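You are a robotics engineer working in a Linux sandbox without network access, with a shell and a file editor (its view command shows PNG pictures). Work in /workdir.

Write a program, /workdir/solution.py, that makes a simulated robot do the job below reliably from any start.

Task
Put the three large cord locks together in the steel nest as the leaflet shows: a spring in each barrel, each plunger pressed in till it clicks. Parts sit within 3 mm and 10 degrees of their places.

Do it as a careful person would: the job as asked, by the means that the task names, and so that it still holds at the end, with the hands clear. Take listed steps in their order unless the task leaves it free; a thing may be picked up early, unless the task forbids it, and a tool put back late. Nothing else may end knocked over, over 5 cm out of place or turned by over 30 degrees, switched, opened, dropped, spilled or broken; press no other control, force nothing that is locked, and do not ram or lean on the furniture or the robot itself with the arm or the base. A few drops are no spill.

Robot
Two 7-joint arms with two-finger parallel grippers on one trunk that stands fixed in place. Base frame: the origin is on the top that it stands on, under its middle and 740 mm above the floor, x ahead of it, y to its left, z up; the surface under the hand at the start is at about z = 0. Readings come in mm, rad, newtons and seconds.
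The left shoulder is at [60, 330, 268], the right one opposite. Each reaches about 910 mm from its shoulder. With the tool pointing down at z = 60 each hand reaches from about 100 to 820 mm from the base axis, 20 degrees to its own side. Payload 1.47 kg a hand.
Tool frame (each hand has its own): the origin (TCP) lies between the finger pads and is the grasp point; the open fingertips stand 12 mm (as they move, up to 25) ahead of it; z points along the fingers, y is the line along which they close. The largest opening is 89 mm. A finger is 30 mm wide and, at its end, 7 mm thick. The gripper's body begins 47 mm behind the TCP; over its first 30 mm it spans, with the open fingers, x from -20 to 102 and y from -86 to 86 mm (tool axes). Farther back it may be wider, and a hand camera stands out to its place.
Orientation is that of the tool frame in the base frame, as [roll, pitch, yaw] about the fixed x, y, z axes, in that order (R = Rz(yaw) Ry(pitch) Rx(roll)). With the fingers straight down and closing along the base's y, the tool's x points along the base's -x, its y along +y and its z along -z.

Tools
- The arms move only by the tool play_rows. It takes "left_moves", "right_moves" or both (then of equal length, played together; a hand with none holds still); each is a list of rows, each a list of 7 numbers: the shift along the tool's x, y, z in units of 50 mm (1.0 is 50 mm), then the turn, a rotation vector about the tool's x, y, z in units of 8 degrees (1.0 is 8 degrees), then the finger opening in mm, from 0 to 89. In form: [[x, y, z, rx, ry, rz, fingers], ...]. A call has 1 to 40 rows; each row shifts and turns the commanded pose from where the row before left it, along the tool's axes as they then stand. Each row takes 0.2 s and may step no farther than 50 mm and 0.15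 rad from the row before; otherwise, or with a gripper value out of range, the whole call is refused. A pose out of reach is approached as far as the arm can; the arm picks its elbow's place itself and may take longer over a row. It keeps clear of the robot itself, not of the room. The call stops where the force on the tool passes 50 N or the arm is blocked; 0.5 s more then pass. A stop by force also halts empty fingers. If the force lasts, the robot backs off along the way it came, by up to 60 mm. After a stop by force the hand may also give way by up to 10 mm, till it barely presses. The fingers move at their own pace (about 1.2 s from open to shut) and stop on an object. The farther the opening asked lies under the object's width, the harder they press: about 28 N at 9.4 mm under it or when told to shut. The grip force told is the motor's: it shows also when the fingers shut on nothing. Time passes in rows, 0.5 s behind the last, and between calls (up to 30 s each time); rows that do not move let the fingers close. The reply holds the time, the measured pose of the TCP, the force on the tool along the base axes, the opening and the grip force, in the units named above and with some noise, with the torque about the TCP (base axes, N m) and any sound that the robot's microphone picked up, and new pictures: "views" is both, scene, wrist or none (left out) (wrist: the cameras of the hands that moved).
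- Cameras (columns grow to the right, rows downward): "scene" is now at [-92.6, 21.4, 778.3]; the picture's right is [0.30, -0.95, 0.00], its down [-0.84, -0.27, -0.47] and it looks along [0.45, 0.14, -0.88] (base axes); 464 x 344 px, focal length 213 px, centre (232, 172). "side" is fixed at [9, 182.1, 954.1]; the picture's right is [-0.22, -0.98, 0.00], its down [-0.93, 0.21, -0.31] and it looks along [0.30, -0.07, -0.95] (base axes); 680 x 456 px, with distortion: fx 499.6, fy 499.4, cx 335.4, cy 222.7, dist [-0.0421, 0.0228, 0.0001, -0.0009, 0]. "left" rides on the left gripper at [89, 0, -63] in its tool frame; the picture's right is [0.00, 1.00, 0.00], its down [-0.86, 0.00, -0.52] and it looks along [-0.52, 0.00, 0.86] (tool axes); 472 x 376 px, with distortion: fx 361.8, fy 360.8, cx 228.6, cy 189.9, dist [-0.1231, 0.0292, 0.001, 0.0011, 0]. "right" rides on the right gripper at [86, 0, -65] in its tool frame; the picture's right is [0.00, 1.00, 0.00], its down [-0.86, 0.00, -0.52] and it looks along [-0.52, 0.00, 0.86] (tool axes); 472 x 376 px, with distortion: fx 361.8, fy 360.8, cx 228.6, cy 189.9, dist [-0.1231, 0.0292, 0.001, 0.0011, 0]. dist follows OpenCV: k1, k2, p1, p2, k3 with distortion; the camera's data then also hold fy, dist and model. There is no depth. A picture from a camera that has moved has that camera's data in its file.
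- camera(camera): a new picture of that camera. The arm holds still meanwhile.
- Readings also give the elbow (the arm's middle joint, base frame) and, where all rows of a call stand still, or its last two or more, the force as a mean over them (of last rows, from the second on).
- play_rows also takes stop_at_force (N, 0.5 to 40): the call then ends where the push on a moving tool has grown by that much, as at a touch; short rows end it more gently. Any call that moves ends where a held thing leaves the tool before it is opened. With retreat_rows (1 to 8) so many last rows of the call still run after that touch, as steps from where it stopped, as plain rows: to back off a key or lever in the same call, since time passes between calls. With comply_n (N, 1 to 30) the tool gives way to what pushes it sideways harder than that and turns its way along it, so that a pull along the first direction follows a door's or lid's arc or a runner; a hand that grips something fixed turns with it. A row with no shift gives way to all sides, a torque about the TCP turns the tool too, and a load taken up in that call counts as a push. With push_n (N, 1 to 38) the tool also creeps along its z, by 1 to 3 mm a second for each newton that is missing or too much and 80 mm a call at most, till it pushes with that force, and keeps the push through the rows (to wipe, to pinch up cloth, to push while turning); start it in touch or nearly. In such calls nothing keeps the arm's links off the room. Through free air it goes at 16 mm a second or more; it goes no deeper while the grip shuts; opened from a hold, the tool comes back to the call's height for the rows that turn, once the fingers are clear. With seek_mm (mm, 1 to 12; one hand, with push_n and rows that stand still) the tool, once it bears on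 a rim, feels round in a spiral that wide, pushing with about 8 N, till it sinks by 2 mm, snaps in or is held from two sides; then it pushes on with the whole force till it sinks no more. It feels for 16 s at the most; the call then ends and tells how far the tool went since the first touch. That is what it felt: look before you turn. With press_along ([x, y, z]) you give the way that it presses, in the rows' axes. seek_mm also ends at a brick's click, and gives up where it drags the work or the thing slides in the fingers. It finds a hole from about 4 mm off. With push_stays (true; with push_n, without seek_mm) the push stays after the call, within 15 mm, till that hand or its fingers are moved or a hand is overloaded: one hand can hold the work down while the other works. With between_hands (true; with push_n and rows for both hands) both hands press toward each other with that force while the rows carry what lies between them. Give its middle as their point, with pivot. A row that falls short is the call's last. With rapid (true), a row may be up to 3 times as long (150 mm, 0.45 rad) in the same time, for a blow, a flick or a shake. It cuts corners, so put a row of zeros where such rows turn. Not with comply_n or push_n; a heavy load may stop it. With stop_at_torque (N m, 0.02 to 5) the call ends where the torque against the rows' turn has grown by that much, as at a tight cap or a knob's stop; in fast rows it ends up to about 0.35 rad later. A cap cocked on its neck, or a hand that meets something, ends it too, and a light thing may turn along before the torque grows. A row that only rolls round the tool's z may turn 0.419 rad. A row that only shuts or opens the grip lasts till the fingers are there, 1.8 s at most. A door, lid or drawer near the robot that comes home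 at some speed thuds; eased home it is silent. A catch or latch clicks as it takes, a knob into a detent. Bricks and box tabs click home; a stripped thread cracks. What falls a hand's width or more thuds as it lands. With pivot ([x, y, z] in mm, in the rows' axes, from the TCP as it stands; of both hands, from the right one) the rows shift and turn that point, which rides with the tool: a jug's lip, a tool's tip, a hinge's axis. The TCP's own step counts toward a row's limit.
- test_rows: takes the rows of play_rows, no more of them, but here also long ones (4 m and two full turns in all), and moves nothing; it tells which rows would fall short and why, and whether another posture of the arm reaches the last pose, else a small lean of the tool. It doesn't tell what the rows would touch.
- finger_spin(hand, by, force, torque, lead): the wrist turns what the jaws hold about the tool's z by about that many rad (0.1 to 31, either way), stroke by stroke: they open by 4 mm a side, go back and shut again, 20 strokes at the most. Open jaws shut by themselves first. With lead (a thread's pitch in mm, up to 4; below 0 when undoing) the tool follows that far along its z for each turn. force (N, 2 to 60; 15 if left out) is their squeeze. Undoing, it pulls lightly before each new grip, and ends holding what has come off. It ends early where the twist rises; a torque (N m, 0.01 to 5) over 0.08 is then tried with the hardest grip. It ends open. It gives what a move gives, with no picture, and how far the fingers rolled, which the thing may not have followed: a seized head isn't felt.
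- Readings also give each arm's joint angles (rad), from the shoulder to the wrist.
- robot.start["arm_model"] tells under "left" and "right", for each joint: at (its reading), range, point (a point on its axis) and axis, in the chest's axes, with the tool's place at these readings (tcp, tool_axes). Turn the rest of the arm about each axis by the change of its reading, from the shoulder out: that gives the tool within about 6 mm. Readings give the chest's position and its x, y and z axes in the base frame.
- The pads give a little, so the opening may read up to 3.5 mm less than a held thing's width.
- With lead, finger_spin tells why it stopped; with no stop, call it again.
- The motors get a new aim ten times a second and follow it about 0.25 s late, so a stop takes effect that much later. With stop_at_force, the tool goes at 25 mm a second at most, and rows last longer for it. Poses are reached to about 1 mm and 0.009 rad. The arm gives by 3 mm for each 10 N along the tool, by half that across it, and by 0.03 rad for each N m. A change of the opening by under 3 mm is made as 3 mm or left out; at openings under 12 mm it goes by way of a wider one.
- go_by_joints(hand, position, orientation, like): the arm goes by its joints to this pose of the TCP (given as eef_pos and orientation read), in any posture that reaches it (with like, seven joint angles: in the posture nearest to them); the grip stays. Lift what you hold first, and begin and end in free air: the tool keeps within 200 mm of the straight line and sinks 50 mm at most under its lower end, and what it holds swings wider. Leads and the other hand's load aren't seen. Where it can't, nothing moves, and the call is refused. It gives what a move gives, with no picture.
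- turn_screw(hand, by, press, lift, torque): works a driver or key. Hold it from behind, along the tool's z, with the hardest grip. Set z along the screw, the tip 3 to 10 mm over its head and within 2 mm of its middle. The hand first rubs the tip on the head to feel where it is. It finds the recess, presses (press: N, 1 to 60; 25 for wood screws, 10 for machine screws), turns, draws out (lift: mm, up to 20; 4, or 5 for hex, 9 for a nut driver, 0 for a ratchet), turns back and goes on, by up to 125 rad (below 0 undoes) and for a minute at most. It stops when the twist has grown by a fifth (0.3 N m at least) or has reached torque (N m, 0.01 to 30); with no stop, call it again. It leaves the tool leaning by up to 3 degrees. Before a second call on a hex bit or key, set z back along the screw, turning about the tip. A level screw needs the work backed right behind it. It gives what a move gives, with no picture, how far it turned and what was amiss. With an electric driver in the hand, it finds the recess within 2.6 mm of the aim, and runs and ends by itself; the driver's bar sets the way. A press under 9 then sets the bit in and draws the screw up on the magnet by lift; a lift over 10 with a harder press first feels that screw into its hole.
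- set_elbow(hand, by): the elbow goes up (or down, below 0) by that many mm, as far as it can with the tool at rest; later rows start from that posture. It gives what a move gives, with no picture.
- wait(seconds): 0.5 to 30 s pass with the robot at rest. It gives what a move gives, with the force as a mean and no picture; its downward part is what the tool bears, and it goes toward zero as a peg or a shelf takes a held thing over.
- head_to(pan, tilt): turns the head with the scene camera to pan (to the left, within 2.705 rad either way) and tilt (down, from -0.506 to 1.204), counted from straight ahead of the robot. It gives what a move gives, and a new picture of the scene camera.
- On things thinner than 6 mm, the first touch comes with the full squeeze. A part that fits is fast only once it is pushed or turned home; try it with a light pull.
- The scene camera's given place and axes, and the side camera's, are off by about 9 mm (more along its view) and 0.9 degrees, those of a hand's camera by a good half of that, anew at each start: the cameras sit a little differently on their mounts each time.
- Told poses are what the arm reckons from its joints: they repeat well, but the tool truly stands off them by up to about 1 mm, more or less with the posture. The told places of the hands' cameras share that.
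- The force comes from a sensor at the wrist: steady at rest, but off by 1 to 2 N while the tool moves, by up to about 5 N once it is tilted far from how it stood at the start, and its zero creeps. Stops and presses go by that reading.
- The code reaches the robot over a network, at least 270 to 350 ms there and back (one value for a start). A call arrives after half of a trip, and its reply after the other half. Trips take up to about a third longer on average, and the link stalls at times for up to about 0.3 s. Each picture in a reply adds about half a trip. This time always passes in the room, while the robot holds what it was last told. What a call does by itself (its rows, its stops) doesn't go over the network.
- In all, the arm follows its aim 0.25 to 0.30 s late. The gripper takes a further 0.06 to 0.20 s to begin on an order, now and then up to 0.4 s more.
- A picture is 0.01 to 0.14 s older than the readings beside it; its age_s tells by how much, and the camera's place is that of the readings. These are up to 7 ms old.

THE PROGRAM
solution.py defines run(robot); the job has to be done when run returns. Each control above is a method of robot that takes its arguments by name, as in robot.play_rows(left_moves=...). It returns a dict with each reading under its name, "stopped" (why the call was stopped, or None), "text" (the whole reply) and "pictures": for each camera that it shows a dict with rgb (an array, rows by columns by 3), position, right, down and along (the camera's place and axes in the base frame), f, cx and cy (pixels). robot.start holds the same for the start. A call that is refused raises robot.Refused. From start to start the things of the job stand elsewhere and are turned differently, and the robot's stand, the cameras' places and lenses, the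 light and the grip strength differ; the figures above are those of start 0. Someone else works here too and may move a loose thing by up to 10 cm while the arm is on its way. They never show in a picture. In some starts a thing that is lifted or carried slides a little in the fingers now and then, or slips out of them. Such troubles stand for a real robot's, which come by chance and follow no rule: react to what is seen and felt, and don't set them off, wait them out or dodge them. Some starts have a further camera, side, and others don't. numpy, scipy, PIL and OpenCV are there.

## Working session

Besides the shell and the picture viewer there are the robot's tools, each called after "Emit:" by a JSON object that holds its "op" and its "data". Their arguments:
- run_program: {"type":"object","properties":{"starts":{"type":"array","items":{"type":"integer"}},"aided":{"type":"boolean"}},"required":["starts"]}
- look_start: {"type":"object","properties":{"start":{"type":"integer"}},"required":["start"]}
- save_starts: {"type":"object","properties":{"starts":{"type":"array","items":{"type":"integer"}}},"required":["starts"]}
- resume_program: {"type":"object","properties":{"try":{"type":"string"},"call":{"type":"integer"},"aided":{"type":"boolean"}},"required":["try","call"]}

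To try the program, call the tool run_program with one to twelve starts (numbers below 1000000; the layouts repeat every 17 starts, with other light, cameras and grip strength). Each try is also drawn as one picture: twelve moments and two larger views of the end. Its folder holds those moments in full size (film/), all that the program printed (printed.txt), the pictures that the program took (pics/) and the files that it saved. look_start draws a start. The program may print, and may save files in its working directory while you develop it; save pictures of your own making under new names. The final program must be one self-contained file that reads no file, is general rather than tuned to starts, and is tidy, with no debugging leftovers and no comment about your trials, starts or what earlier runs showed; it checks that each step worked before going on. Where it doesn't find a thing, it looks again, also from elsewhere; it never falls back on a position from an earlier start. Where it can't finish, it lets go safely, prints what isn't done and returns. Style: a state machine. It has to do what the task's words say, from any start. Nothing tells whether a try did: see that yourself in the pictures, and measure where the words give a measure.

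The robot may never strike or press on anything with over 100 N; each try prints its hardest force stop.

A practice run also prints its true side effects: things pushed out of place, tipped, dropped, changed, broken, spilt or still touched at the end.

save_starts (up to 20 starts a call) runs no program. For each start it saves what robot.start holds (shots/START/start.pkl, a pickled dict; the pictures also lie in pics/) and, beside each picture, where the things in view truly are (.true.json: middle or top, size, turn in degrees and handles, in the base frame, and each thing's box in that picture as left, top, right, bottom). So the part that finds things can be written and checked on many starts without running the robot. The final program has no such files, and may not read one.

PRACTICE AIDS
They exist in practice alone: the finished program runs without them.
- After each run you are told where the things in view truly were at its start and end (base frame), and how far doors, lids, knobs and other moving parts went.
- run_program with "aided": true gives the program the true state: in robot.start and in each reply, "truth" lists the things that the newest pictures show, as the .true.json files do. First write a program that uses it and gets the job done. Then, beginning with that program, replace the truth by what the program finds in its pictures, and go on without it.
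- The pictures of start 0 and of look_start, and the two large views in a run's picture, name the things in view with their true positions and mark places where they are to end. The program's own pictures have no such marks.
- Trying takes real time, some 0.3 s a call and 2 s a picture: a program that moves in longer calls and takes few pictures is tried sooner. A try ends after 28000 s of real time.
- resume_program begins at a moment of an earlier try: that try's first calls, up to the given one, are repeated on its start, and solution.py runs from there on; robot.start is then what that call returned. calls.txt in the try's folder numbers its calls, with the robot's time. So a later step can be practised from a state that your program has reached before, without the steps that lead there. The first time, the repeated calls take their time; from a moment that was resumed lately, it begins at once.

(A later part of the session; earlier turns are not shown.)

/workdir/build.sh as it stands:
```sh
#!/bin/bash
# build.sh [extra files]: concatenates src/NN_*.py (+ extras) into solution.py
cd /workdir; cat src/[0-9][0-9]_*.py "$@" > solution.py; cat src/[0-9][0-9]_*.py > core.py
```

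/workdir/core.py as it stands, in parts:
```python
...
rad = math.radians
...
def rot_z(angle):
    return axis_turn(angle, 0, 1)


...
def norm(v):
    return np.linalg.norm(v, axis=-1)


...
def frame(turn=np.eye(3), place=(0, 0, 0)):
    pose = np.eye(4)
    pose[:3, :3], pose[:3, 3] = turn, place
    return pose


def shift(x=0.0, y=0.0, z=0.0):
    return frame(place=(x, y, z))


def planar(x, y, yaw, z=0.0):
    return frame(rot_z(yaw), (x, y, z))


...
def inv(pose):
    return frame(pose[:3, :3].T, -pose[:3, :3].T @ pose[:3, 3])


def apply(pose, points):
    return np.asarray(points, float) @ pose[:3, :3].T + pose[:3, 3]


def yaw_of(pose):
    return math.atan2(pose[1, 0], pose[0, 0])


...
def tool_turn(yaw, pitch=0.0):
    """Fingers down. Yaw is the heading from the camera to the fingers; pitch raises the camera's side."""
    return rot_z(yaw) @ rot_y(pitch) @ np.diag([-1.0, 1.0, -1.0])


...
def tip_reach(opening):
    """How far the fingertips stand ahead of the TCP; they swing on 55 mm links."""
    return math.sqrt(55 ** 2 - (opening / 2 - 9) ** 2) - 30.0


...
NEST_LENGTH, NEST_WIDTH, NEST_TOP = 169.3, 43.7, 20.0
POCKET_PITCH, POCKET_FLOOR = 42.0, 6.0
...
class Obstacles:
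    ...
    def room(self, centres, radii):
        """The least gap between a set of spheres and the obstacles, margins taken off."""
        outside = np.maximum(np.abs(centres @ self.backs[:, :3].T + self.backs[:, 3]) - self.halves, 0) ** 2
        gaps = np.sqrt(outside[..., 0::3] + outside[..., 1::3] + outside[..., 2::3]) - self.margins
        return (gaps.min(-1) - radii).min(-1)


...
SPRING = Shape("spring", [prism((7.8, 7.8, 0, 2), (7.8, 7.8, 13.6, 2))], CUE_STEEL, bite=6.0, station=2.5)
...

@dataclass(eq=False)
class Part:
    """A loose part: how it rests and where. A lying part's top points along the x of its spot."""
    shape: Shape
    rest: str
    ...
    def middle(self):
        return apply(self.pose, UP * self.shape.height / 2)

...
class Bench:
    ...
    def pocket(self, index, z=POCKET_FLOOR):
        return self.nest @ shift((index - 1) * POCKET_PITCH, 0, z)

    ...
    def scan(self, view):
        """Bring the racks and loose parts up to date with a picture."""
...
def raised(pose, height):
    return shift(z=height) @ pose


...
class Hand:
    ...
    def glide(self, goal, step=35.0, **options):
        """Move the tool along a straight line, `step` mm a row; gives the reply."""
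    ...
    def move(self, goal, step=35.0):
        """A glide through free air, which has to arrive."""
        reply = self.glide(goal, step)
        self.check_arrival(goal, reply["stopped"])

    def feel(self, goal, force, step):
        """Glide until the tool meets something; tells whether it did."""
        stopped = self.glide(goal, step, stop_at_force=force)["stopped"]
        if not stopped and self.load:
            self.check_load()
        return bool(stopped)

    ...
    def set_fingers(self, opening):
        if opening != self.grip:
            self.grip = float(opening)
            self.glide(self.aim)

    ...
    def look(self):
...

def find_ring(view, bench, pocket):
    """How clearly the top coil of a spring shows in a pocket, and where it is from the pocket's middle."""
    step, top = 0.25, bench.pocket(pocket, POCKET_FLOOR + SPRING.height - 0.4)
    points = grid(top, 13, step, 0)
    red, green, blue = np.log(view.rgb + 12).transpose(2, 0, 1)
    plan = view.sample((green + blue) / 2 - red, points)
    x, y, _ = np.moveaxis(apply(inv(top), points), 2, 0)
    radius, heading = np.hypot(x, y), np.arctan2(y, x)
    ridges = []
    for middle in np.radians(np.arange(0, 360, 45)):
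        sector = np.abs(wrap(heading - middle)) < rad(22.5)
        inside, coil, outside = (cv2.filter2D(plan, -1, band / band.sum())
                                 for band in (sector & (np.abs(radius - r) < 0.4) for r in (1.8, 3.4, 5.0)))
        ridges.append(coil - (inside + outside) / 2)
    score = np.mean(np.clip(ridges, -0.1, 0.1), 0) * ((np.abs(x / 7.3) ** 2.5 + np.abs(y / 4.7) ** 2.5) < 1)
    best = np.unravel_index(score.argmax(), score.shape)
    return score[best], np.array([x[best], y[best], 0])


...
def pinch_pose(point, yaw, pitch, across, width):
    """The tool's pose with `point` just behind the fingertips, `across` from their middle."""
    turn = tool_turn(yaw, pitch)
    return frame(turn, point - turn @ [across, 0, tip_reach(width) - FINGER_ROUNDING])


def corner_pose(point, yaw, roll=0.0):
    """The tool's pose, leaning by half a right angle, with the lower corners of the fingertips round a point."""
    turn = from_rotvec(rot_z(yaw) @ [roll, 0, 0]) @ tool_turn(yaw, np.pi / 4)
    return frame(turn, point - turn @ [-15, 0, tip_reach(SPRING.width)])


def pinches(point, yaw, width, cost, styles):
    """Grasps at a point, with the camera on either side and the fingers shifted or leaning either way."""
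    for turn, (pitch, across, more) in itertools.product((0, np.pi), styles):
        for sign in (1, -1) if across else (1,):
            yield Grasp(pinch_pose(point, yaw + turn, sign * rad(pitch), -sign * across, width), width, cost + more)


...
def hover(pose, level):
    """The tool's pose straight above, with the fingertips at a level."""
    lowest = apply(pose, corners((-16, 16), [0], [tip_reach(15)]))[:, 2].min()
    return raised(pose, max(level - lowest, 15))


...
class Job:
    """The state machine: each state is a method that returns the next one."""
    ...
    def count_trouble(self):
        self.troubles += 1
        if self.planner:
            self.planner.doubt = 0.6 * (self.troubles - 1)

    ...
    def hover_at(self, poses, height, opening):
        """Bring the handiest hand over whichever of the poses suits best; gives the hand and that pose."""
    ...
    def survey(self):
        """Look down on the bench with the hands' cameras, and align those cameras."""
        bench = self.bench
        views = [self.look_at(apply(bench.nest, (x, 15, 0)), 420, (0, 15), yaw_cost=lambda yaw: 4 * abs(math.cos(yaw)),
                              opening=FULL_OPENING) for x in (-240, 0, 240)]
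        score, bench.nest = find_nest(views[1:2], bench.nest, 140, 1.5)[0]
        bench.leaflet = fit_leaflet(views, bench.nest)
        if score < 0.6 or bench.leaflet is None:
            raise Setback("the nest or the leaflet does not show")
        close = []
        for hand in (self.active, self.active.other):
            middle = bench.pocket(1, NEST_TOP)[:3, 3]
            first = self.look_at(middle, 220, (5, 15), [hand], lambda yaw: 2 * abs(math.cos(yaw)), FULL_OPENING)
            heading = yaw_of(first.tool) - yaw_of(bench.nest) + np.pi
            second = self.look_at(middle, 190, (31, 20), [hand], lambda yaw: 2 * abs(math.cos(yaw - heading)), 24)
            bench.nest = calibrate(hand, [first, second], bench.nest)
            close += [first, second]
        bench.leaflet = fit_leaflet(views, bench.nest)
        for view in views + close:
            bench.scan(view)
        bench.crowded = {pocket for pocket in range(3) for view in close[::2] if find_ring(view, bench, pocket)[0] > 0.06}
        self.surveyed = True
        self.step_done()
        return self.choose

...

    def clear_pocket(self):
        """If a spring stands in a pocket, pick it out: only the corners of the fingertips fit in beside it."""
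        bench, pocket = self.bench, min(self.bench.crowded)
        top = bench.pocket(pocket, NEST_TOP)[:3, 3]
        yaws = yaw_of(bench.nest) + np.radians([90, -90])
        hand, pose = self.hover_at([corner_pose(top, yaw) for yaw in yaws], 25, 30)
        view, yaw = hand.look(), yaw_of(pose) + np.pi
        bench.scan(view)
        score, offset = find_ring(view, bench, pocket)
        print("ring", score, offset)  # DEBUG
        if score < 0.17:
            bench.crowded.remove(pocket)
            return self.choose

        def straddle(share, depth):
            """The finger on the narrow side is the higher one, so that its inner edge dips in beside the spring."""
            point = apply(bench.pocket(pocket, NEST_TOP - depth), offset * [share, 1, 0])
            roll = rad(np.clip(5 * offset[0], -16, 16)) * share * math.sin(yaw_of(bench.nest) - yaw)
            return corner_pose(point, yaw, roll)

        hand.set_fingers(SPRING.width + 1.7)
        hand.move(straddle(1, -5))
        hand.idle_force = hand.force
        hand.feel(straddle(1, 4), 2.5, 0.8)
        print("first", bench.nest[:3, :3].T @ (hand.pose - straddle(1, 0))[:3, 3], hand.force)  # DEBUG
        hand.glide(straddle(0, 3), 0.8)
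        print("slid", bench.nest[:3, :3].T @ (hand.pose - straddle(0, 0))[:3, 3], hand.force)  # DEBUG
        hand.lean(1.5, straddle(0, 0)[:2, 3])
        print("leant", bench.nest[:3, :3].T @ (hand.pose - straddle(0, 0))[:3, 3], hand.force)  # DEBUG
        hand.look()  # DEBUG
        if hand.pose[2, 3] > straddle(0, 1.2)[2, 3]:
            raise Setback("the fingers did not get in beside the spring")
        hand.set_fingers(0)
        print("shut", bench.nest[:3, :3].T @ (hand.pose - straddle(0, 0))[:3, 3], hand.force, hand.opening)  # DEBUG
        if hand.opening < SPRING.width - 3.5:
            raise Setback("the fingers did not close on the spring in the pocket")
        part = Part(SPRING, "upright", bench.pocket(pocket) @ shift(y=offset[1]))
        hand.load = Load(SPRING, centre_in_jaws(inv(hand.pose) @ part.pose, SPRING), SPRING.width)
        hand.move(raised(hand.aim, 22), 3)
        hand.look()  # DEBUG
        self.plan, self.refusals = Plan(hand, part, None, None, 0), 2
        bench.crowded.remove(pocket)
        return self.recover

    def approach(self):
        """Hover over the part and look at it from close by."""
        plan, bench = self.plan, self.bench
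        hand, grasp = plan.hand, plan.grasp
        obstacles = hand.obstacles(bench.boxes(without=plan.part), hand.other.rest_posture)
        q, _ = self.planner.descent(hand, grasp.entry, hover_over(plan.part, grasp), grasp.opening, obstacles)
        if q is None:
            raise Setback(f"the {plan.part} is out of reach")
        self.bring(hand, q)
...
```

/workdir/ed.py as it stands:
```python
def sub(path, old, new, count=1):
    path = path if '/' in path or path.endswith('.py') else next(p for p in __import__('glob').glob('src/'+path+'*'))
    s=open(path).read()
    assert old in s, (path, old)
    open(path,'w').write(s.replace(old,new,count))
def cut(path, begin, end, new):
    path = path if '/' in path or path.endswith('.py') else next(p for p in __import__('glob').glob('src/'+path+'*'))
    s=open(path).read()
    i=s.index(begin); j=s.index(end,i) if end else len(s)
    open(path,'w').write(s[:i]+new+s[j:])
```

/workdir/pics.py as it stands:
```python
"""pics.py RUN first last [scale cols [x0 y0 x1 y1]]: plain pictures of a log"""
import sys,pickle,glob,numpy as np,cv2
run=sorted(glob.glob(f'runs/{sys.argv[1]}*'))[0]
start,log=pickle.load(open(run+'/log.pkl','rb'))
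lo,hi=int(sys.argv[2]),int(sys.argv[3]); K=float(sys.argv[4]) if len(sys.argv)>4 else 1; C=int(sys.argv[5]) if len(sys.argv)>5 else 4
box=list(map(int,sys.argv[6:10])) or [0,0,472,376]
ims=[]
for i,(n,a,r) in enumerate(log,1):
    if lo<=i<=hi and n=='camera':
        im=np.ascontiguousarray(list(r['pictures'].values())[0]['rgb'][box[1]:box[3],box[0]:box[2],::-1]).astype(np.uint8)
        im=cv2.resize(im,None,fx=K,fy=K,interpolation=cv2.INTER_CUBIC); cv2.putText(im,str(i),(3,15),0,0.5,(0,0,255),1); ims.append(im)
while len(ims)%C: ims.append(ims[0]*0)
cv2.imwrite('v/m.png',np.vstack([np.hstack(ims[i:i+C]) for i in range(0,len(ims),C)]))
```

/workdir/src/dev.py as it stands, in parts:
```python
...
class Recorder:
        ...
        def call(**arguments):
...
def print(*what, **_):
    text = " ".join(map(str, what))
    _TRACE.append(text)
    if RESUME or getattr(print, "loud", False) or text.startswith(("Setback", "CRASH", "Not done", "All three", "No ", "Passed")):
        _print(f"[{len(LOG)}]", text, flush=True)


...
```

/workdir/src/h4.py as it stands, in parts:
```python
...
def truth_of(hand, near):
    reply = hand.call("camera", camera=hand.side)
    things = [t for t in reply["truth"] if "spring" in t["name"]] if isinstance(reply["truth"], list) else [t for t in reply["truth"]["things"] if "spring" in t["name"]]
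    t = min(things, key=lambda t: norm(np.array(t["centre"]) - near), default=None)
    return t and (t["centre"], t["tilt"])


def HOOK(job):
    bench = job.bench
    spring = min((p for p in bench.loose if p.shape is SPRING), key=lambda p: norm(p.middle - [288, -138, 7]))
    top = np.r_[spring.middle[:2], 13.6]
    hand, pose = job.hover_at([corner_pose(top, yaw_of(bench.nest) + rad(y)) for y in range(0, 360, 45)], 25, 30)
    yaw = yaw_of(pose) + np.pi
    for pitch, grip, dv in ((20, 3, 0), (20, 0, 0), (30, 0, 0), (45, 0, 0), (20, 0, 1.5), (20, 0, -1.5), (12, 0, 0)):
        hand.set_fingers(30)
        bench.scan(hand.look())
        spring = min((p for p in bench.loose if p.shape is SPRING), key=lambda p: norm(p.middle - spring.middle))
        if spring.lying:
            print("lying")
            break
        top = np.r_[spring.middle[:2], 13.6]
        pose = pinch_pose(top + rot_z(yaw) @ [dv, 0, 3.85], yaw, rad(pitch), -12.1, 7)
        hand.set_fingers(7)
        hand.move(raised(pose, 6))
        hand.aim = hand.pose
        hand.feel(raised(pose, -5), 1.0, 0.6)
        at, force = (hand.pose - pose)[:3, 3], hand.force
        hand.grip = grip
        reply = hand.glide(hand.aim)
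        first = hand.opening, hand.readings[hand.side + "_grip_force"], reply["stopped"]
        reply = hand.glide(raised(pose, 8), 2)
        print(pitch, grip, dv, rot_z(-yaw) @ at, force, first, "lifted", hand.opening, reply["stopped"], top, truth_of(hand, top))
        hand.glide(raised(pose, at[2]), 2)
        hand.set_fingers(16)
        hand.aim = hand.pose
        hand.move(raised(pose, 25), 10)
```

```bash
cd /workdir && python3 - <<'EOF'
from ed import *
cut('src/h4.py','    for pitch, grip, dv in',None,'''    hand.set_fingers(30)
    bench.scan(hand.look())
    spring = min((p for p in bench.loose if p.shape is SPRING), key=lambda p: norm(p.middle - spring.middle))
    top = np.r_[spring.middle[:2], 13.6]
    for pitch, opening, across in ((0, 0, 0), (0, 3, 0), (0, 5.5, 0), (20, 0, -12.1), (20, 5.5, -12.1), (45, 0, -12.1), (45, 3, -12.1), (45, 5.5, -12.1), (45, 0, -12.1), (0, 0, 0)):
        pose = pinch_pose(top + [0, 0, 3.85], yaw, rad(pitch), across, opening)
        hand.move(raised(pose, 6))
        hand.set_fingers(opening)
        hand.aim = hand.pose
        hit = hand.feel(raised(pose, -3), 2.0, 0.6)
        at, force = (hand.pose - pose)[:3, 3], hand.force
        print(pitch, opening, hand.opening, hit, rot_z(-yaw) @ at, force)
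        hand.move(raised(pose, 6))
    print(truth_of(hand, top))
''')
EOF
./build.sh src/dev.py src/h4.py
```

```text
(no output)
```

Emit:
{"op": "resume_program", "data": {"try": "016_start14", "call": 21, "aided": true}}

```text
start 14: the program ran to its end; ended at 111 s after 44 calls; force stops 0; side effects: none; picture: runs/025_start14/film.png
truly, at the start (base frame, mm): large lock barrel middle [423.0, -102.0, 18.0], turned 57.0 degrees; large lock spring middle [288.0, -138.0, 7.0], turned 162.0 degrees; large lock barrel middle [235.0, 77.0, 18.0], turned 81.0 degrees; large lock spring middle [408.0, -185.0, 13.0], turned 42.0 degrees; large lock barrel middle [212.0, -121.0, 18.0], turned 20.0 degrees; large lock spring middle [467.0, -130.0, 7.0], turned -158.0 degrees; large lock plunger middle [346.0, -67.0, 6.0], turned 153.0 degrees; large lock plunger middle [583.0, -370.0, 6.0], turned 146.0 degrees; large lock plunger middle [309.0, -194.0, 6.0], turned 45.0 degrees; leaflet middle [549.0, 23.0, 133.0], turned -45.0 degrees; barrel rack middle [250.0, -12.0, 9.0], turned -45.0 degrees; plunger rack middle [518.0, -281.0, 9.0], turned -45.0 degrees
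truly, at the end (base frame, mm): large lock spring middle [287.0, -140.0, 7.0], turned 163.0 degrees; large lock barrel middle [235.0, 77.0, 18.0], turned 81.0 degrees; large lock barrel middle [212.0, -121.0, 18.0], turned 20.0 degrees; large lock plunger middle [346.0, -67.0, 6.0], turned 153.0 degrees; large lock plunger middle [583.0, -370.0, 6.0], turned 146.0 degrees; large lock plunger middle [309.0, -194.0, 6.0], turned 45.0 degrees; barrel rack middle [250.0, -12.0, 9.0], turned -45.0 degrees; plunger rack middle [518.0, -281.0, 9.0], turned -45.0 degrees; leaflet middle [549.0, 23.0, 133.0], turned -45.0 degrees
[28] 0 0 0.0 True [-0.07  0.    0.44] [0.1 0.1 0.4]
[32] 0 3 4.2 True [-0.07 -0.1   0.91] [ 0.  -0.3  0.2]
[36] 0 5.5 6.1 True [-0.07 -0.2   0.76] [-0.1  0.   0.2]
[40] 20 0 0.0 True [0.42 0.01 1.13] [-0.2  0.2  0.4]
[44] 20 5.5 6.1 True [0.09 0.01 0.87] [-0.3  0.   0.2]
[48] 45 0 0.0 True [0.16 0.19 1.56] [-0.3  0.2  0.2]
[52] 45 3 4.2 True [-0.2  -0.61  1.8 ] [-0.9  0.4  0.1]
[56] 45 5.5 6.1 True [ 0.09 -0.21  1.79] [-0.7 -0.3  0.5]
[60] 45 0 0.0 True [ 0.36 -0.31  1.76] [-0.5  0.5  0. ]
[63] 0 0 0.0 True [ 1.13 -0.2   0.64] [-0.3  0.   0.5]
[65] ([287.0, -140.0, 7.0], 0)
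```

```bash
cd /workdir
cat > src/h5.py <<'EOF'

RESUME = ("016_start14", 21)
POCKET = 2


def truth_of(hand, origin):
    reply = hand.call("camera", camera=hand.side)
    things = reply["truth"] if isinstance(reply["truth"], list) else reply["truth"]["things"]
    t = min((t for t in things if "spring" in t["name"]), key=lambda t: norm(np.array(t["centre"]) - origin[:3, 3]), default=None)
    return t and (apply(inv(origin), t["centre"]).round(1).tolist(), t["tilt"], t["foot_top_z"])


def HOOK(job):
    bench = job.bench
    top = bench.pocket(POCKET, NEST_TOP)[:3, 3]
    hand, pose = job.hover_at([corner_pose(top, yaw_of(bench.nest) + rad(y)) for y in (90, -90)], 25, 48)
    yaw = yaw_of(pose) + np.pi
    view = hand.look()
    bench.scan(view)
    score, offset = find_ring(view, bench, POCKET)
    origin = bench.pocket(POCKET, NEST_TOP) @ planar(0, 0, 0 if offset[0] > 0 else np.pi)
    print("ring", score, offset, truth_of(hand, origin))
    turn = tool_turn(yaw, np.pi / 4)
    side = np.sign(turn[:, 1] @ origin[:3, 0])

    def at(u, z, w, v=0):
        return frame(turn, apply(origin, (u, v, z)) - turn @ [-15, -side * w / 2, tip_reach(w)])

    def tell(word):
        w = hand.opening
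        print(word, apply(inv(origin) @ hand.pose, [-15, -side * w / 2, tip_reach(w)]), w, origin[:3, :3].T @ (hand.force - hand.idle_force), truth_of(hand, origin))

    w = 48
    hand.move(at(-3.2, 4, w))
    hand.idle_force = hand.force
    hand.feel(at(-3.2, -4, w), 3, 1)
    tell("in")
    hand.feel(at(-0.5, -8.3, w), 3, 1)
    tell("deep")
    hand.feel(at(5, -8.3, w), 4, 0.8)
    tell("wall")
    u = apply(inv(origin) @ hand.pose, [-15, -side * w / 2, tip_reach(w)])[0] + 1.3
    for z in (-8.3, -6.5, -5, -3.5, -2, -0.5, 0.5, 1.5):
        hand.glide(at(u, z, w), 1)
        tell(z)
EOF
./build.sh src/dev.py src/h5.py
```

```text
(no output)
```

Emit:
{"op": "resume_program", "data": {"try": "016_start14", "call": 21, "aided": true}}

```text
start 14: the program ran to its end; ended at 67 s after 28 calls; force stops 0; side effects: none; picture: runs/026_start14/film.png
truly, at the start (base frame, mm): large lock barrel middle [423.0, -102.0, 18.0], turned 57.0 degrees; large lock spring middle [288.0, -138.0, 7.0], turned 162.0 degrees; large lock barrel middle [235.0, 77.0, 18.0], turned 81.0 degrees; large lock spring middle [408.0, -185.0, 13.0], turned 42.0 degrees; large lock barrel middle [212.0, -121.0, 18.0], turned 20.0 degrees; large lock spring middle [467.0, -130.0, 7.0], turned -158.0 degrees; large lock plunger middle [346.0, -67.0, 6.0], turned 153.0 degrees; large lock plunger middle [583.0, -370.0, 6.0], turned 146.0 degrees; large lock plunger middle [309.0, -194.0, 6.0], turned 45.0 degrees; leaflet middle [549.0, 23.0, 133.0], turned -45.0 degrees; barrel rack middle [250.0, -12.0, 9.0], turned -45.0 degrees; plunger rack middle [518.0, -281.0, 9.0], turned -45.0 degrees
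truly, at the end (base frame, mm): large lock barrel middle [423.0, -102.0, 18.0], turned 57.0 degrees; large lock spring middle [288.0, -138.0, 7.0], turned 162.0 degrees; large lock barrel middle [235.0, 77.0, 18.0], turned 81.0 degrees; large lock spring middle [407.0, -185.0, 13.0], turned 46.0 degrees; large lock barrel middle [212.0, -121.0, 18.0], turned 20.0 degrees; large lock spring middle [467.0, -130.0, 7.0], turned -158.0 degrees; large lock plunger middle [346.0, -67.0, 6.0], turned 153.0 degrees; large lock plunger middle [583.0, -370.0, 6.0], turned 146.0 degrees; large lock plunger middle [309.0, -194.0, 6.0], turned 45.0 degrees; plunger rack middle [518.0, -281.0, 9.0], turned -45.0 degrees; leaflet middle [549.0, 23.0, 133.0], turned -45.0 degrees; barrel rack middle [250.0, -12.0, 9.0], turned -45.0 degrees
[26] ring 0.10000001 [ 1.25 -1.    0.  ] ([2.1, -0.1, -7.6], 0, [6.0, 20.0])
[29] in [-2.8  -0.28 -3.67] 47.9 [ 0.07 -0.64 -0.2 ] ([2.1, -0.1, -7.6], 0, [6.0, 20.0])
[31] deep [-0.63 -0.1  -7.81] 47.9 [ 0.85  0.   -0.4 ] ([3.5, -0.1, -7.6], 0, [6.0, 20.0])
[33] wall [ 2.21  0.   -8.65] 47.9 [-1.06 -0.21 -0.3 ] ([6.4, -0.1, -7.6], 0, [6.0, 20.0])
[35] -8.3 [ 2.21 -0.37 -8.44] 48.3 [-3.39  0.28 -1.  ] ([5.7, -0.8, -7.6], 0, [6.0, 20.0])
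[37] -6.5 [ 2.28 -0.44 -8.04] 48.3 [-4.03  0.49 -1.8 ] ([5.7, -0.8, -6.6], 0, [7.0, 21.0])
[39] -5 [ 2.14 -0.3  -6.24] 48.3 [-3.82  0.14 -1.5 ] ([5.7, -0.8, -5.6], 3, [8.0, 22.0])
[41] -3.5 [ 2.14 -0.58 -4.94] 48.3 [-3.82 -0.15 -0.9 ] ([5.7, -0.8, -4.6], 9, [8.0, 23.0])
[43] -2 [ 2.35 -0.65 -1.94] 48.3 [-3.82 -0.15  0.3 ] ([5.7, -0.8, -3.6], 28, [9.0, 26.0])
[45] -0.5 [2.93 0.03 0.09] 48.3 [-2.97 -0.29  0.6 ] ([5.0, -0.1, -1.6], 43, [11.0, 27.0])
[47] 0.5 [ 3.21 -0.08  0.72] 47.9 [-0.85 -0.28  0.  ] ([5.7, -0.8, -1.6], 40, [11.0, 27.0])
[49] 1.5 [3.47 0.02 1.49] 47.9 [ 0.14 -0.28 -0.6 ] ([1.4, -0.8, -7.6], 0, [6.0, 20.0])
```

```bash
cd /workdir && python3 pics.py 026 26 49 2.2 4 130 90 330 240
```

```text
(no output)
```

View /workdir/v/m.png

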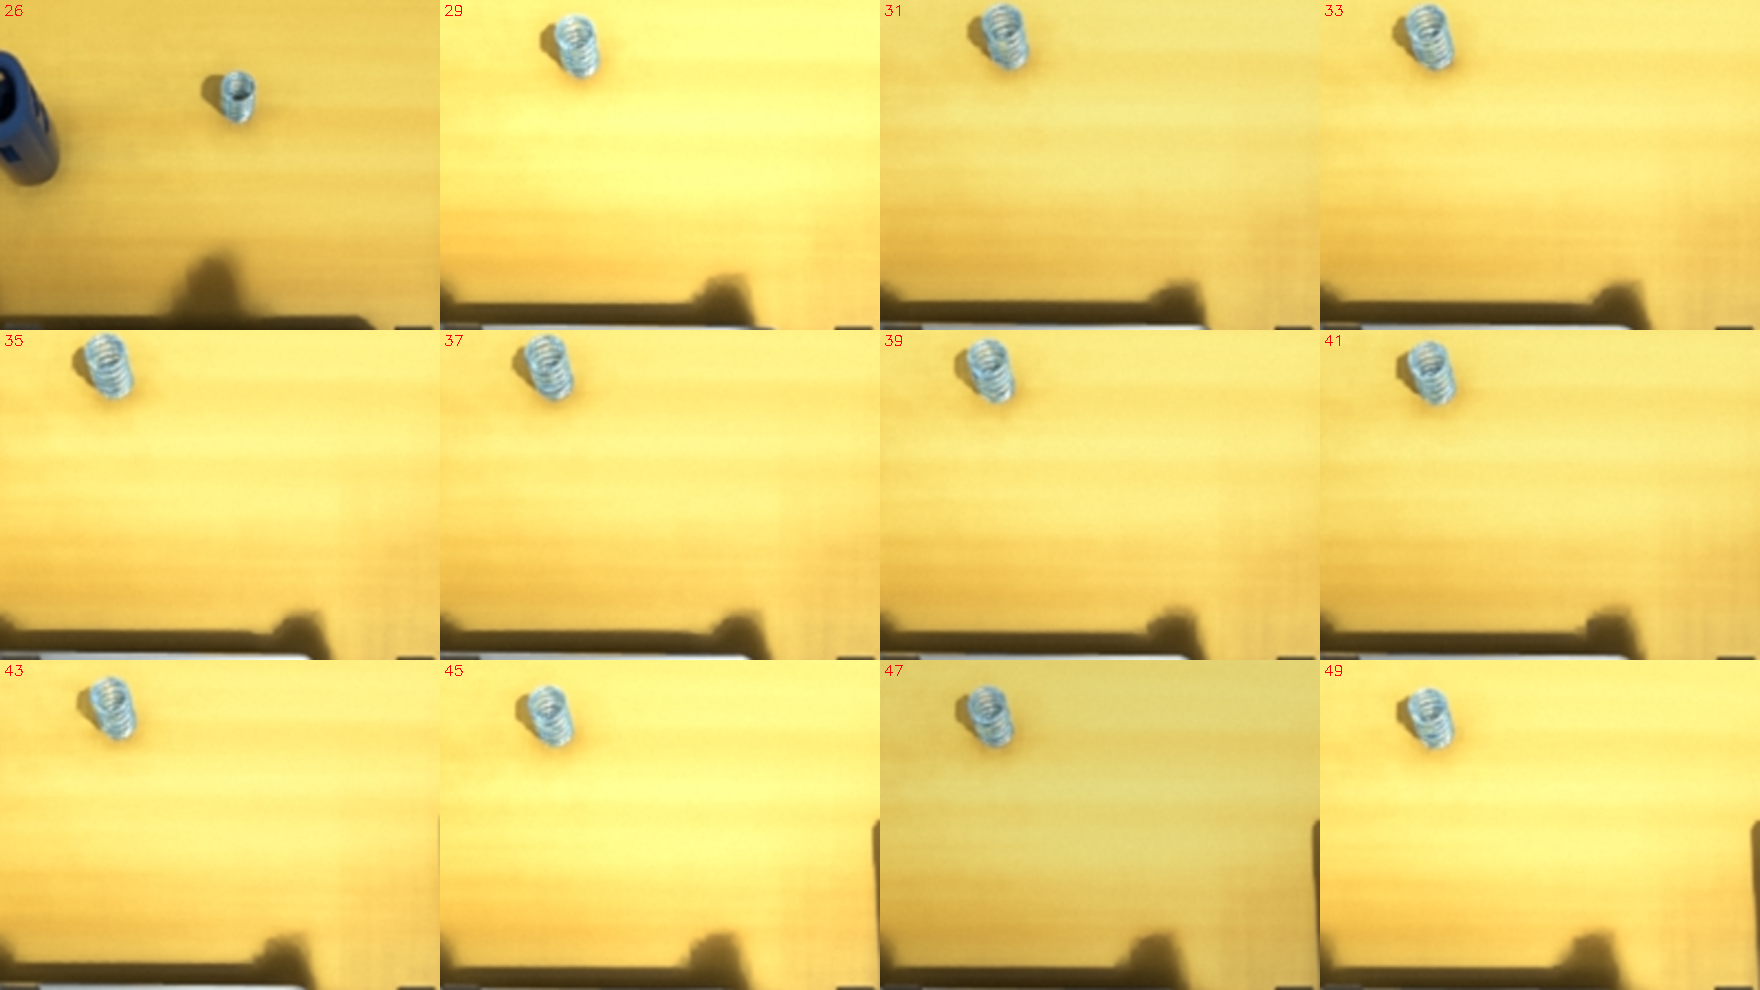

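```bash
cd /workdir && python3 pics.py 026 26 49 1.9 4 140 230 320 350
```

```text
(no output)
```

View /workdir/v/m.png

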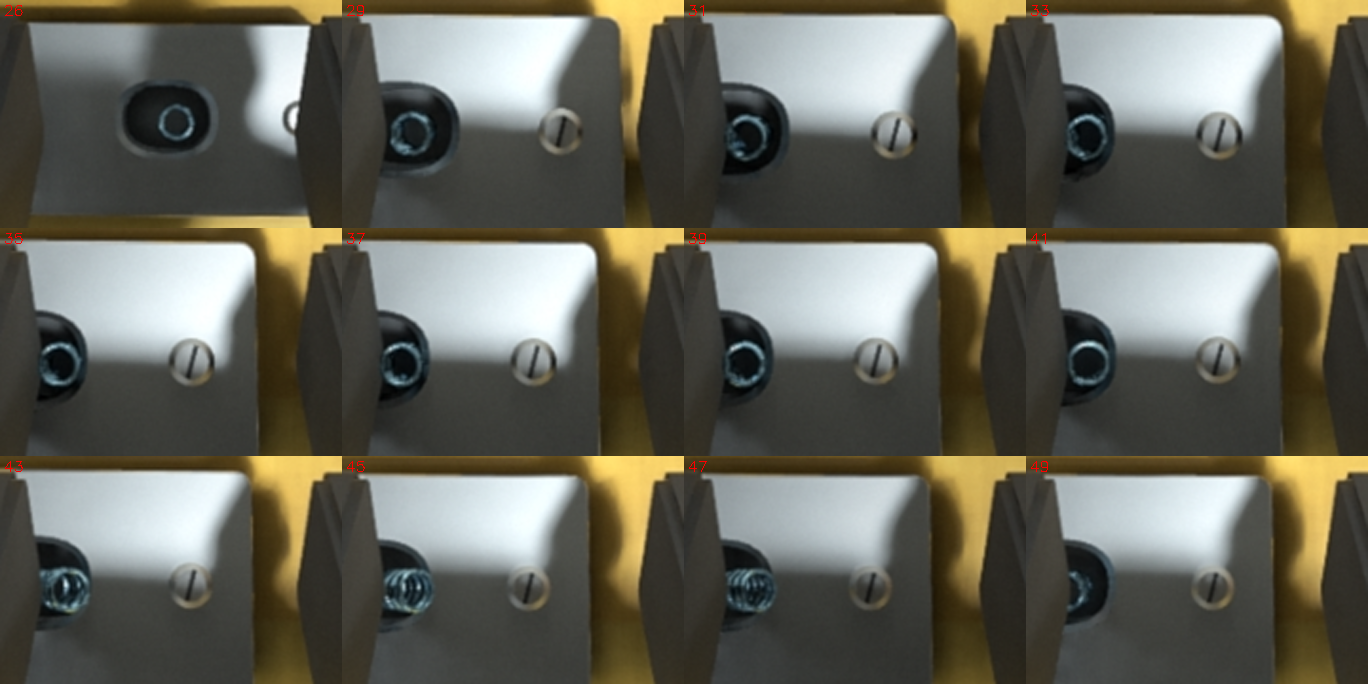

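```bash
cd /workdir
python3 - <<'EOF'
from ed import *
cut('src/h5.py','    u = apply(inv(origin)',None,'''    du = apply(inv(origin) @ hand.pose, [-15, -side * w / 2, tip_reach(w)])[0] - 2.3
    path = [(2.3, -8.5, 0), (2.3, -6.2, 0), (1.7, -3, 0), (2.4, 0.35, 25), (3.9, 1.8, 30), (5.3, 3.25, 30), (7.2, 6.1, 50), (10.1, 8, 70), (14, 8, 70), (18.5, 8, 70)]
    for u, z, angle in path:
        hand.glide(at(du + u + 2.8 * math.cos(rad(angle)), z - 2.8 * math.sin(rad(angle)), w), 1)
        tell((u, z))
    for z in (7.5, 9, 14):
        hand.glide(at(18.5, z, w), 0.7)
        tell(z)
    hand.call("wait", seconds=2)
    tell("end")
''')
EOF
./build.sh src/dev.py src/h5.py
```

```text
(no output)
```

Emit:
{"op": "resume_program", "data": {"try": "016_start14", "call": 21, "aided": true}}

```text
start 14: the program ran to its end; ended at 84 s after 40 calls; force stops 0; side effects: none; picture: runs/027_start14/film.png
truly, at the start (base frame, mm): large lock barrel middle [423.0, -102.0, 18.0], turned 57.0 degrees; large lock spring middle [288.0, -138.0, 7.0], turned 162.0 degrees; large lock barrel middle [235.0, 77.0, 18.0], turned 81.0 degrees; large lock spring middle [408.0, -185.0, 13.0], turned 42.0 degrees; large lock barrel middle [212.0, -121.0, 18.0], turned 20.0 degrees; large lock spring middle [467.0, -130.0, 7.0], turned -158.0 degrees; large lock plunger middle [346.0, -67.0, 6.0], turned 153.0 degrees; large lock plunger middle [583.0, -370.0, 6.0], turned 146.0 degrees; large lock plunger middle [309.0, -194.0, 6.0], turned 45.0 degrees; leaflet middle [549.0, 23.0, 133.0], turned -45.0 degrees; barrel rack middle [250.0, -12.0, 9.0], turned -45.0 degrees; plunger rack middle [518.0, -281.0, 9.0], turned -45.0 degrees
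truly, at the end (base frame, mm): large lock barrel middle [423.0, -102.0, 18.0], turned 57.0 degrees; large lock spring middle [288.0, -138.0, 7.0], turned 162.0 degrees; large lock barrel middle [235.0, 77.0, 18.0], turned 81.0 degrees; large lock spring middle [416.0, -197.0, 24.0], turned 45.0 degrees; large lock barrel middle [212.0, -121.0, 18.0], turned 20.0 degrees; large lock spring middle [467.0, -130.0, 7.0], turned -158.0 degrees; large lock plunger middle [346.0, -67.0, 6.0], turned 153.0 degrees; large lock plunger middle [583.0, -370.0, 6.0], turned 146.0 degrees; large lock plunger middle [309.0, -194.0, 6.0], turned 45.0 degrees; plunger rack middle [518.0, -281.0, 9.0], turned -45.0 degrees; leaflet middle [549.0, 23.0, 133.0], turned -45.0 degrees; barrel rack middle [250.0, -12.0, 9.0], turned -45.0 degrees
[26] ring 0.10000001 [ 1.25 -0.75  0.  ] ([2.1, -0.1, -7.8], 0, [6.0, 20.0])
[29] in [-2.91  0.36 -3.74] 47.9 [0.28 0.14 0.2 ] ([2.1, -0.1, -7.8], 0, [6.0, 20.0])
[31] deep [-0.43  0.29 -7.64] 47.9 [ 0.28 -0.28  0.2 ] ([3.5, -0.1, -7.8], 0, [6.0, 20.0])
[33] wall [ 2.38  0.06 -8.36] 47.9 [-1.56 -0.14  0.4 ] ([5.7, -0.8, -7.8], 0, [6.0, 20.0])
[35] (2.3, -8.5) [ 2.51  0.07 -8.35] 48.6 [-5.8   0.14  1.9 ] ([5.7, -0.8, -7.8], 0, [6.0, 20.0])
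[37] (2.3, -6.2) [ 2.44 -0.   -8.05] 48.6 [-5.66  0.   -1.4 ] ([5.7, -0.8, -7.8], 1, [6.0, 20.0])
[39] (1.7, -3) [ 2.3  -0.15 -4.55] 48.6 [-5.66 -0.42 -0.7 ] ([5.7, -0.8, -4.8], 16, [8.0, 24.0])
[41] (2.4, 0.35) [ 3.27 -0.1   0.2 ] 48.6 [-4.17  0.07  1.5 ] ([5.7, -0.8, -1.8], 45, [11.0, 27.0])
[43] (3.9, 1.8) [4.21 0.07 0.75] 48.6 [-5.52 -0.14  2.  ] ([5.7, -0.8, -1.8], 45, [12.0, 27.0])
[45] (5.3, 3.25) [ 7.15 -0.16  4.56] 48.6 [-4.38  0.14  4.6 ] ([5.7, -0.8, 1.2], 69, [16.0, 28.0])
[47] (7.2, 6.1) [ 9.32 -0.45  6.18] 48.3 [-1.7  -0.42  2.9 ] ([7.1, -0.8, 2.2], 84, [19.0, 28.0])
[49] (10.1, 8) [11.64  0.58  6.74] 47.9 [-0.78  0.07  3.  ] ([9.2, -0.1, 3.2], 90, [20.0, 28.0])
[51] (14, 8) [15.31  1.17  6.16] 47.9 [-0.78  0.64  3.  ] ([12.7, -0.8, 3.2], 90, [19.0, 29.0])
[53] (18.5, 8) [19.56  0.55  5.34] 47.9 [-0.14  0.28  1.7 ] ([17.0, -2.2, 3.2], 90, [18.0, 29.0])
[55] 7.5 [19.08  0.14  7.26] 47.9 [ 0.42 -0.57  0.1 ] ([16.3, -2.9, 3.2], 90, [19.0, 29.0])
[57] 9 [19.37  0.14  9.46] 47.9 [ 0.35 -0.35  0.  ] ([16.3, -2.9, 3.2], 90, [19.0, 29.0])
[59] 14 [19.37  0.14 14.16] 47.9 [ 0.   0.  -0.2] ([16.3, -2.9, 3.2], 90, [19.0, 29.0])
[61] end [19.32  0.11 14.  ] 47.9 [-0.07 -0.07 -0.2 ] ([16.3, -2.9, 3.2], 90, [19.0, 29.0])
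```

```bash
cd /workdir; python3 pics.py 027 41 61 1.9 4 140 230 320 350
```

```text
(no output)
```

View /workdir/v/m.png

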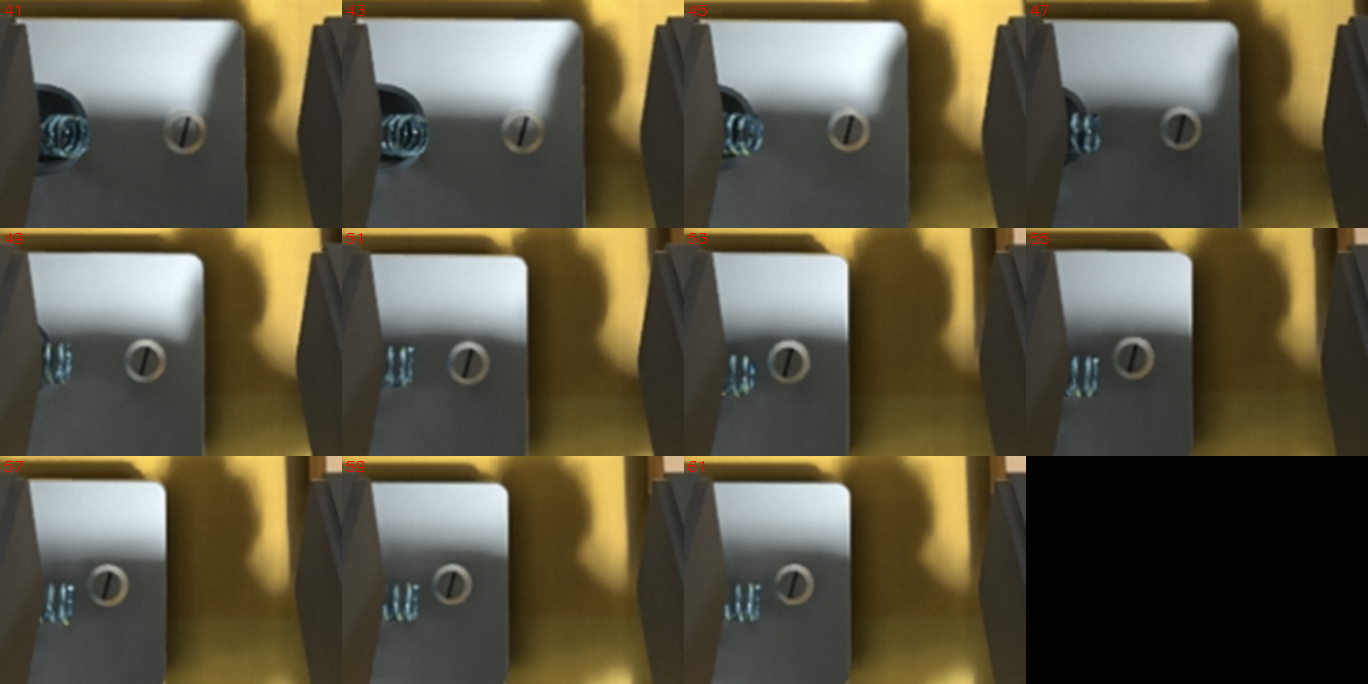

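```bash
cd /workdir && cat t13.py; cat replay.py | head -70
```

```text
import sys,pickle,glob,io,numpy as np,importlib.util
spec=importlib.util.spec_from_file_location('sol','solution.py'); S=importlib.util.module_from_spec(spec); sys.modules['sol']=S; spec.loader.exec_module(S)
np.set_printoptions(precision=2,suppress=True,linewidth=200)
import cv2
ims=[]
for run in sys.argv[1:]:
    run=sorted(glob.glob('runs/'+run+'*'))[0]
    start,log=pickle.load(open(run+'/log.pkl','rb'))
    snaps=pickle.load(open((run if not run.startswith(('runs/018','runs/019')) else 'runs/016_start14')+'/snaps.pkl','rb'))
    k=min(k for k,(n,d) in snaps.items() if n=='choose')
    class U(pickle.Unpickler):
        def find_class(s,m,n): return getattr(S,n) if not m.startswith(('numpy','builtins','scipy','copyreg','_')) else super().find_class(m,n)
        def persistent_load(s,key): return None if key[0]=='@' else getattr(S,key)
    job=U(io.BytesIO(snaps[k][1])).load()
    for i,(n,a,r) in enumerate(log[:k+(50 if run.startswith(('runs/018','runs/019')) else 0)],1):
        if n=='camera':
            h=job.hands[a['camera']=='right']; v=S.View(r['pictures'][a['camera']],h)
            out=[]
            for p in range(3):
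                c=job.bench.pocket(p,20)[:3,3]; d=v.pose[:3,3]-c
                if S.norm(d)<300 and v.shows(c[None],30).all():
                    S.measure_nest(v,job.bench)
                    s,o=S.find_ring(v,job.bench,p); out.append(f'{s:.3f} {o[:2]} ({np.degrees(np.arccos(S.unit(d)[2])):.0f})')
            if out: print(run,i,' | '.join(out))
"""replay.py RUN [first last [scale cols]]: reruns solution.py on a recorded try, draws each picture with the bench overlay."""
import sys,pickle,glob,os,numpy as np,importlib.util
from viz import *
run=sorted(glob.glob(f'runs/{sys.argv[1]}*'))[0]
src=os.environ.get('SRC','solution.py')
spec=importlib.util.spec_from_file_location('sol',src); S=importlib.util.module_from_spec(spec); sys.modules['sol']=S; spec.loader.exec_module(S)
start,log=pickle.load(open(run+'/log.pkl','rb'))
lo,hi=(int(sys.argv[2]),int(sys.argv[3])) if len(sys.argv)>3 else (0,9999)
K=float(sys.argv[4]) if len(sys.argv)>4 else 1; COLS=int(sys.argv[5]) if len(sys.argv)>5 else 4
class End(BaseException): pass
class Fake:
    replay=True
    class Refused(Exception): pass
    def __init__(s): s.start=start; s.i=0
    def __getattr__(s,name):
        def call(**a):
            flush()
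            if s.i>=len(log) or s.i>hi: raise End
            n,b,r=log[s.i]
            if n!=name: print('DIVERGED at',s.i+1,n,name); raise End
            s.i+=1
            if isinstance(r,str): raise s.Refused(r)
            return r
        return call
F=Fake(); ims=[]; pend=[]; J=[]
look=S.Hand.look
def look2(self):
    v=look(self); pend.append((F.i,v)); return v
S.Hand.look=look2
init=S.Job.__init__
def init2(self,r): init(self,r); J.append(self)
S.Job.__init__=init2
def flush(force=False):
    if J and J[0].bench is not None and (force or J[0].bench.loose or any(J[0].bench.stacks)):
        for i,v in pend:
            if lo<=i<=hi:
                if v.hand.load and v.load_solids: v.load_solids=v.hand.load.shape.at(v.tool@v.hand.load.in_tool)
                ims.append(draw_bench(v,J[0].bench,vars(S),K,f'{i} {v.hand.side}'))
        pend.clear()
try: S.run(F)
except End: pass
flush(True)
if ims: sheet(ims,COLS); print(len(ims),'pictures')
```

```bash
cd /workdir && python3 - <<'EOF'
from ed import *
cut('70','def corner_pose(','def pinches(','''def corner_pose(place, yaw, opening):
    """The tool's pose, leaning by half a right angle, with the lowest inner corner of one fingertip at a place.

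    The place's x points to the other finger.
    """
    turn = tool_turn(yaw, np.pi / 4)
    side = np.sign(turn[:, 1] @ place[:3, 0])
    return frame(turn, place[:3, 3] - turn @ [-15, -side * opening / 2, tip_reach(opening)])


''')
sub('70','''

@dataclass
class Grasp:''','''
# The way of a fingertip that slides a standing spring up a pocket's end wall and tips it over the chamfer onto the
# nest: its place from the middle of the pocket's mouth, and how many degrees downward it pushes there.
FLIP_PATH = ((2.3, -8.5, 0), (2.3, -6.2, 0), (1.7, -3, 0), (2.4, 0.35, 25), (3.9, 1.8, 30), (5.3, 3.25, 30),
             (7.2, 6.1, 50), (10.1, 8, 70), (14, 8.4, 70), (19, 8.8, 70))
FLIP_PRESS = 2.8    # how far the arm is made to give on that way


@dataclass
class Grasp:''')
cut('80','    def clear_pocket(self):','    def approach(self):','''    def clear_pocket(self):
        """See whether a spring stands in a pocket. It cannot be pinched there, so one finger has to tip it out."""
        bench, pocket = self.bench, min(self.bench.crowded)
        mouth = bench.pocket(pocket, NEST_TOP)
        yaws = yaw_of(bench.nest) + np.radians([90, -90])
        hand, pose = self.hover_at([corner_pose(mouth @ shift(-24), yaw, 48) for yaw in yaws], 22, 48)
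        view = hand.look()
        bench.scan(view)
        seen, offset = find_ring(view, bench, pocket)
        print("ring", seen, offset)  # DEBUG
        if seen < RING_SEEN:
            bench.crowded.remove(pocket)
            return self.choose
        way = 1 if offset[0] > 0 else -1
        along, across, _ = way * offset
        # The other finger hangs in the next pocket or past the nest's end.
        opening = POCKET_PITCH - 2.5 if 0 <= pocket + way < 3 else POCKET_PITCH + 6
        mouth, yaw = bench.pocket(pocket, NEST_TOP) @ planar(0, 0, np.pi * (way < 0)), yaw_of(pose) + np.pi

        def tip_at(u, v, z):
            return corner_pose(mouth @ shift(u, v, z), yaw, opening)

        entry, depth = min(along - 5, -0.5), min(8.4, 9.2 - abs(across))
        hand.set_fingers(opening)
        hand.move(tip_at(entry, across, 4))
        hand.feel(tip_at(entry, across, -min(depth, 1.5 * entry + 8.7)), 3, 1)
        hand.glide(tip_at(-0.5, across, -depth), 1)
        hand.feel(tip_at(5, across, -depth), 4, 0.8)
        wall = (mouth[:3, :3].T @ (hand.pose - tip_at(0, 0, 0))[:3, 3])[0]
        print("wall", mouth[:3, :3].T @ (hand.pose - tip_at(0, 0, 0))[:3, 3], hand.force)  # DEBUG
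        if along > 4.5 and abs(across) < 1.0:
            for u, z, slant in FLIP_PATH:
                press = FLIP_PRESS * np.array([math.cos(rad(slant)), 0, -math.sin(rad(slant))])
                hand.glide(tip_at(*(press + [u + wall - FLIP_PATH[0][0], across, z])), 1)
                print("flip", mouth[:3, :3].T @ (hand.pose - tip_at(0, 0, 0))[:3, 3], mouth[:3, :3].T @ hand.force)  # DEBUG
            hand.glide(raised(hand.aim, 4), 0.8)
        else:
            hand.glide(tip_at(wall + 1.5, across, -depth))
            hand.glide(tip_at(wall + 1.5, -across, -depth), 1)
            print("rolled", mouth[:3, :3].T @ (hand.pose - tip_at(0, 0, 0))[:3, 3], mouth[:3, :3].T @ hand.force)  # DEBUG
            hand.glide(tip_at(wall - 1.5, -across, -depth), 1)
        hand.move(hover(hand.aim, NEST_TOP + 22), 5)
        self.count_trouble()
        return self.clear_pocket

''')
sub('80','[0] > 0.06}','[0] > RING_SEEN}')
sub('65','def find_ring(','RING_SEEN = 0.04\n\n\ndef find_ring(')
sub('65','''    score = np.mean(np.clip(ridges, -0.1, 0.1), 0) * ((np.abs(x / 7.3) ** 2.5 + np.abs(y / 4.7) ** 2.5) < 1)
    best = np.unravel_index(score.argmax(), score.shape)
    return score[best], np.array([x[best], y[best], 0])
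''','''    room = np.abs(x / 7.3) ** 2.5 + np.abs(y / 4.7) ** 2.5 < 1
    best = np.unravel_index((np.mean(np.clip(ridges, -0.1, 0.3), 0) * room).argmax(), room.shape)
    return np.mean(np.clip(ridges, -0.1, 0.1), 0)[best], np.array([x[best], y[best], 0])
''')
EOF
cat > src/h3.py <<'EOF'

RESUME = ("016_start1", 20)


def HOOK(job):
    job.bench.crowded = {1}
    job.clear_pocket = lambda: (Job.clear_pocket(job), job.clear_pocket if job.bench.crowded and job.troubles < 5 else None)[1]
    job.clear_pocket.__name__ = "clear_pocket"
    return "clear_pocket"
EOF
./build.sh src/dev.py src/h3.py; python3 t13.py 016_start1 016_start14 2>&1 | tail
```

```text
runs/016_start1 11 0.006 [2.75 3.25] (12) | 0.065 [0.25 1.75] (5) | 0.007 [-7.  -1.5] (12)
runs/016_start1 14 0.010 [-2.75  4.5 ] (21) | 0.057 [-5.25  3.5 ] (32) | 0.011 [-5.5 -3.5] (42)
runs/016_start1 17 0.007 [ 7.   -1.75] (12) | 0.076 [1.75 2.  ] (4) | 0.010 [ 6.25 -0.5 ] (11)
runs/016_start1 20 0.014 [-4.75 -2.  ] (40) | 0.068 [5.   3.25] (30) | 0.007 [-5.75 -2.25] (18)
runs/016_start14 11 0.008 [-5.5 -0.5] (12) | 0.008 [7.   1.75] (6) | 0.067 [ 0.5  -0.25] (12)
runs/016_start14 14 0.010 [-5.75 -3.25] (21) | 0.012 [-5.  -3.5] (32) | 0.073 [4.75 0.25] (42)
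runs/016_start14 18 0.008 [-5.25 -1.25] (12) | 0.004 [-4.   0.5] (5) | 0.078 [ 0.75 -1.75] (12)
runs/016_start14 21 0.011 [-3.    2.75] (40) | 0.009 [0. 3.] (30) | 0.093 [ 6.  -1.5] (18)
```

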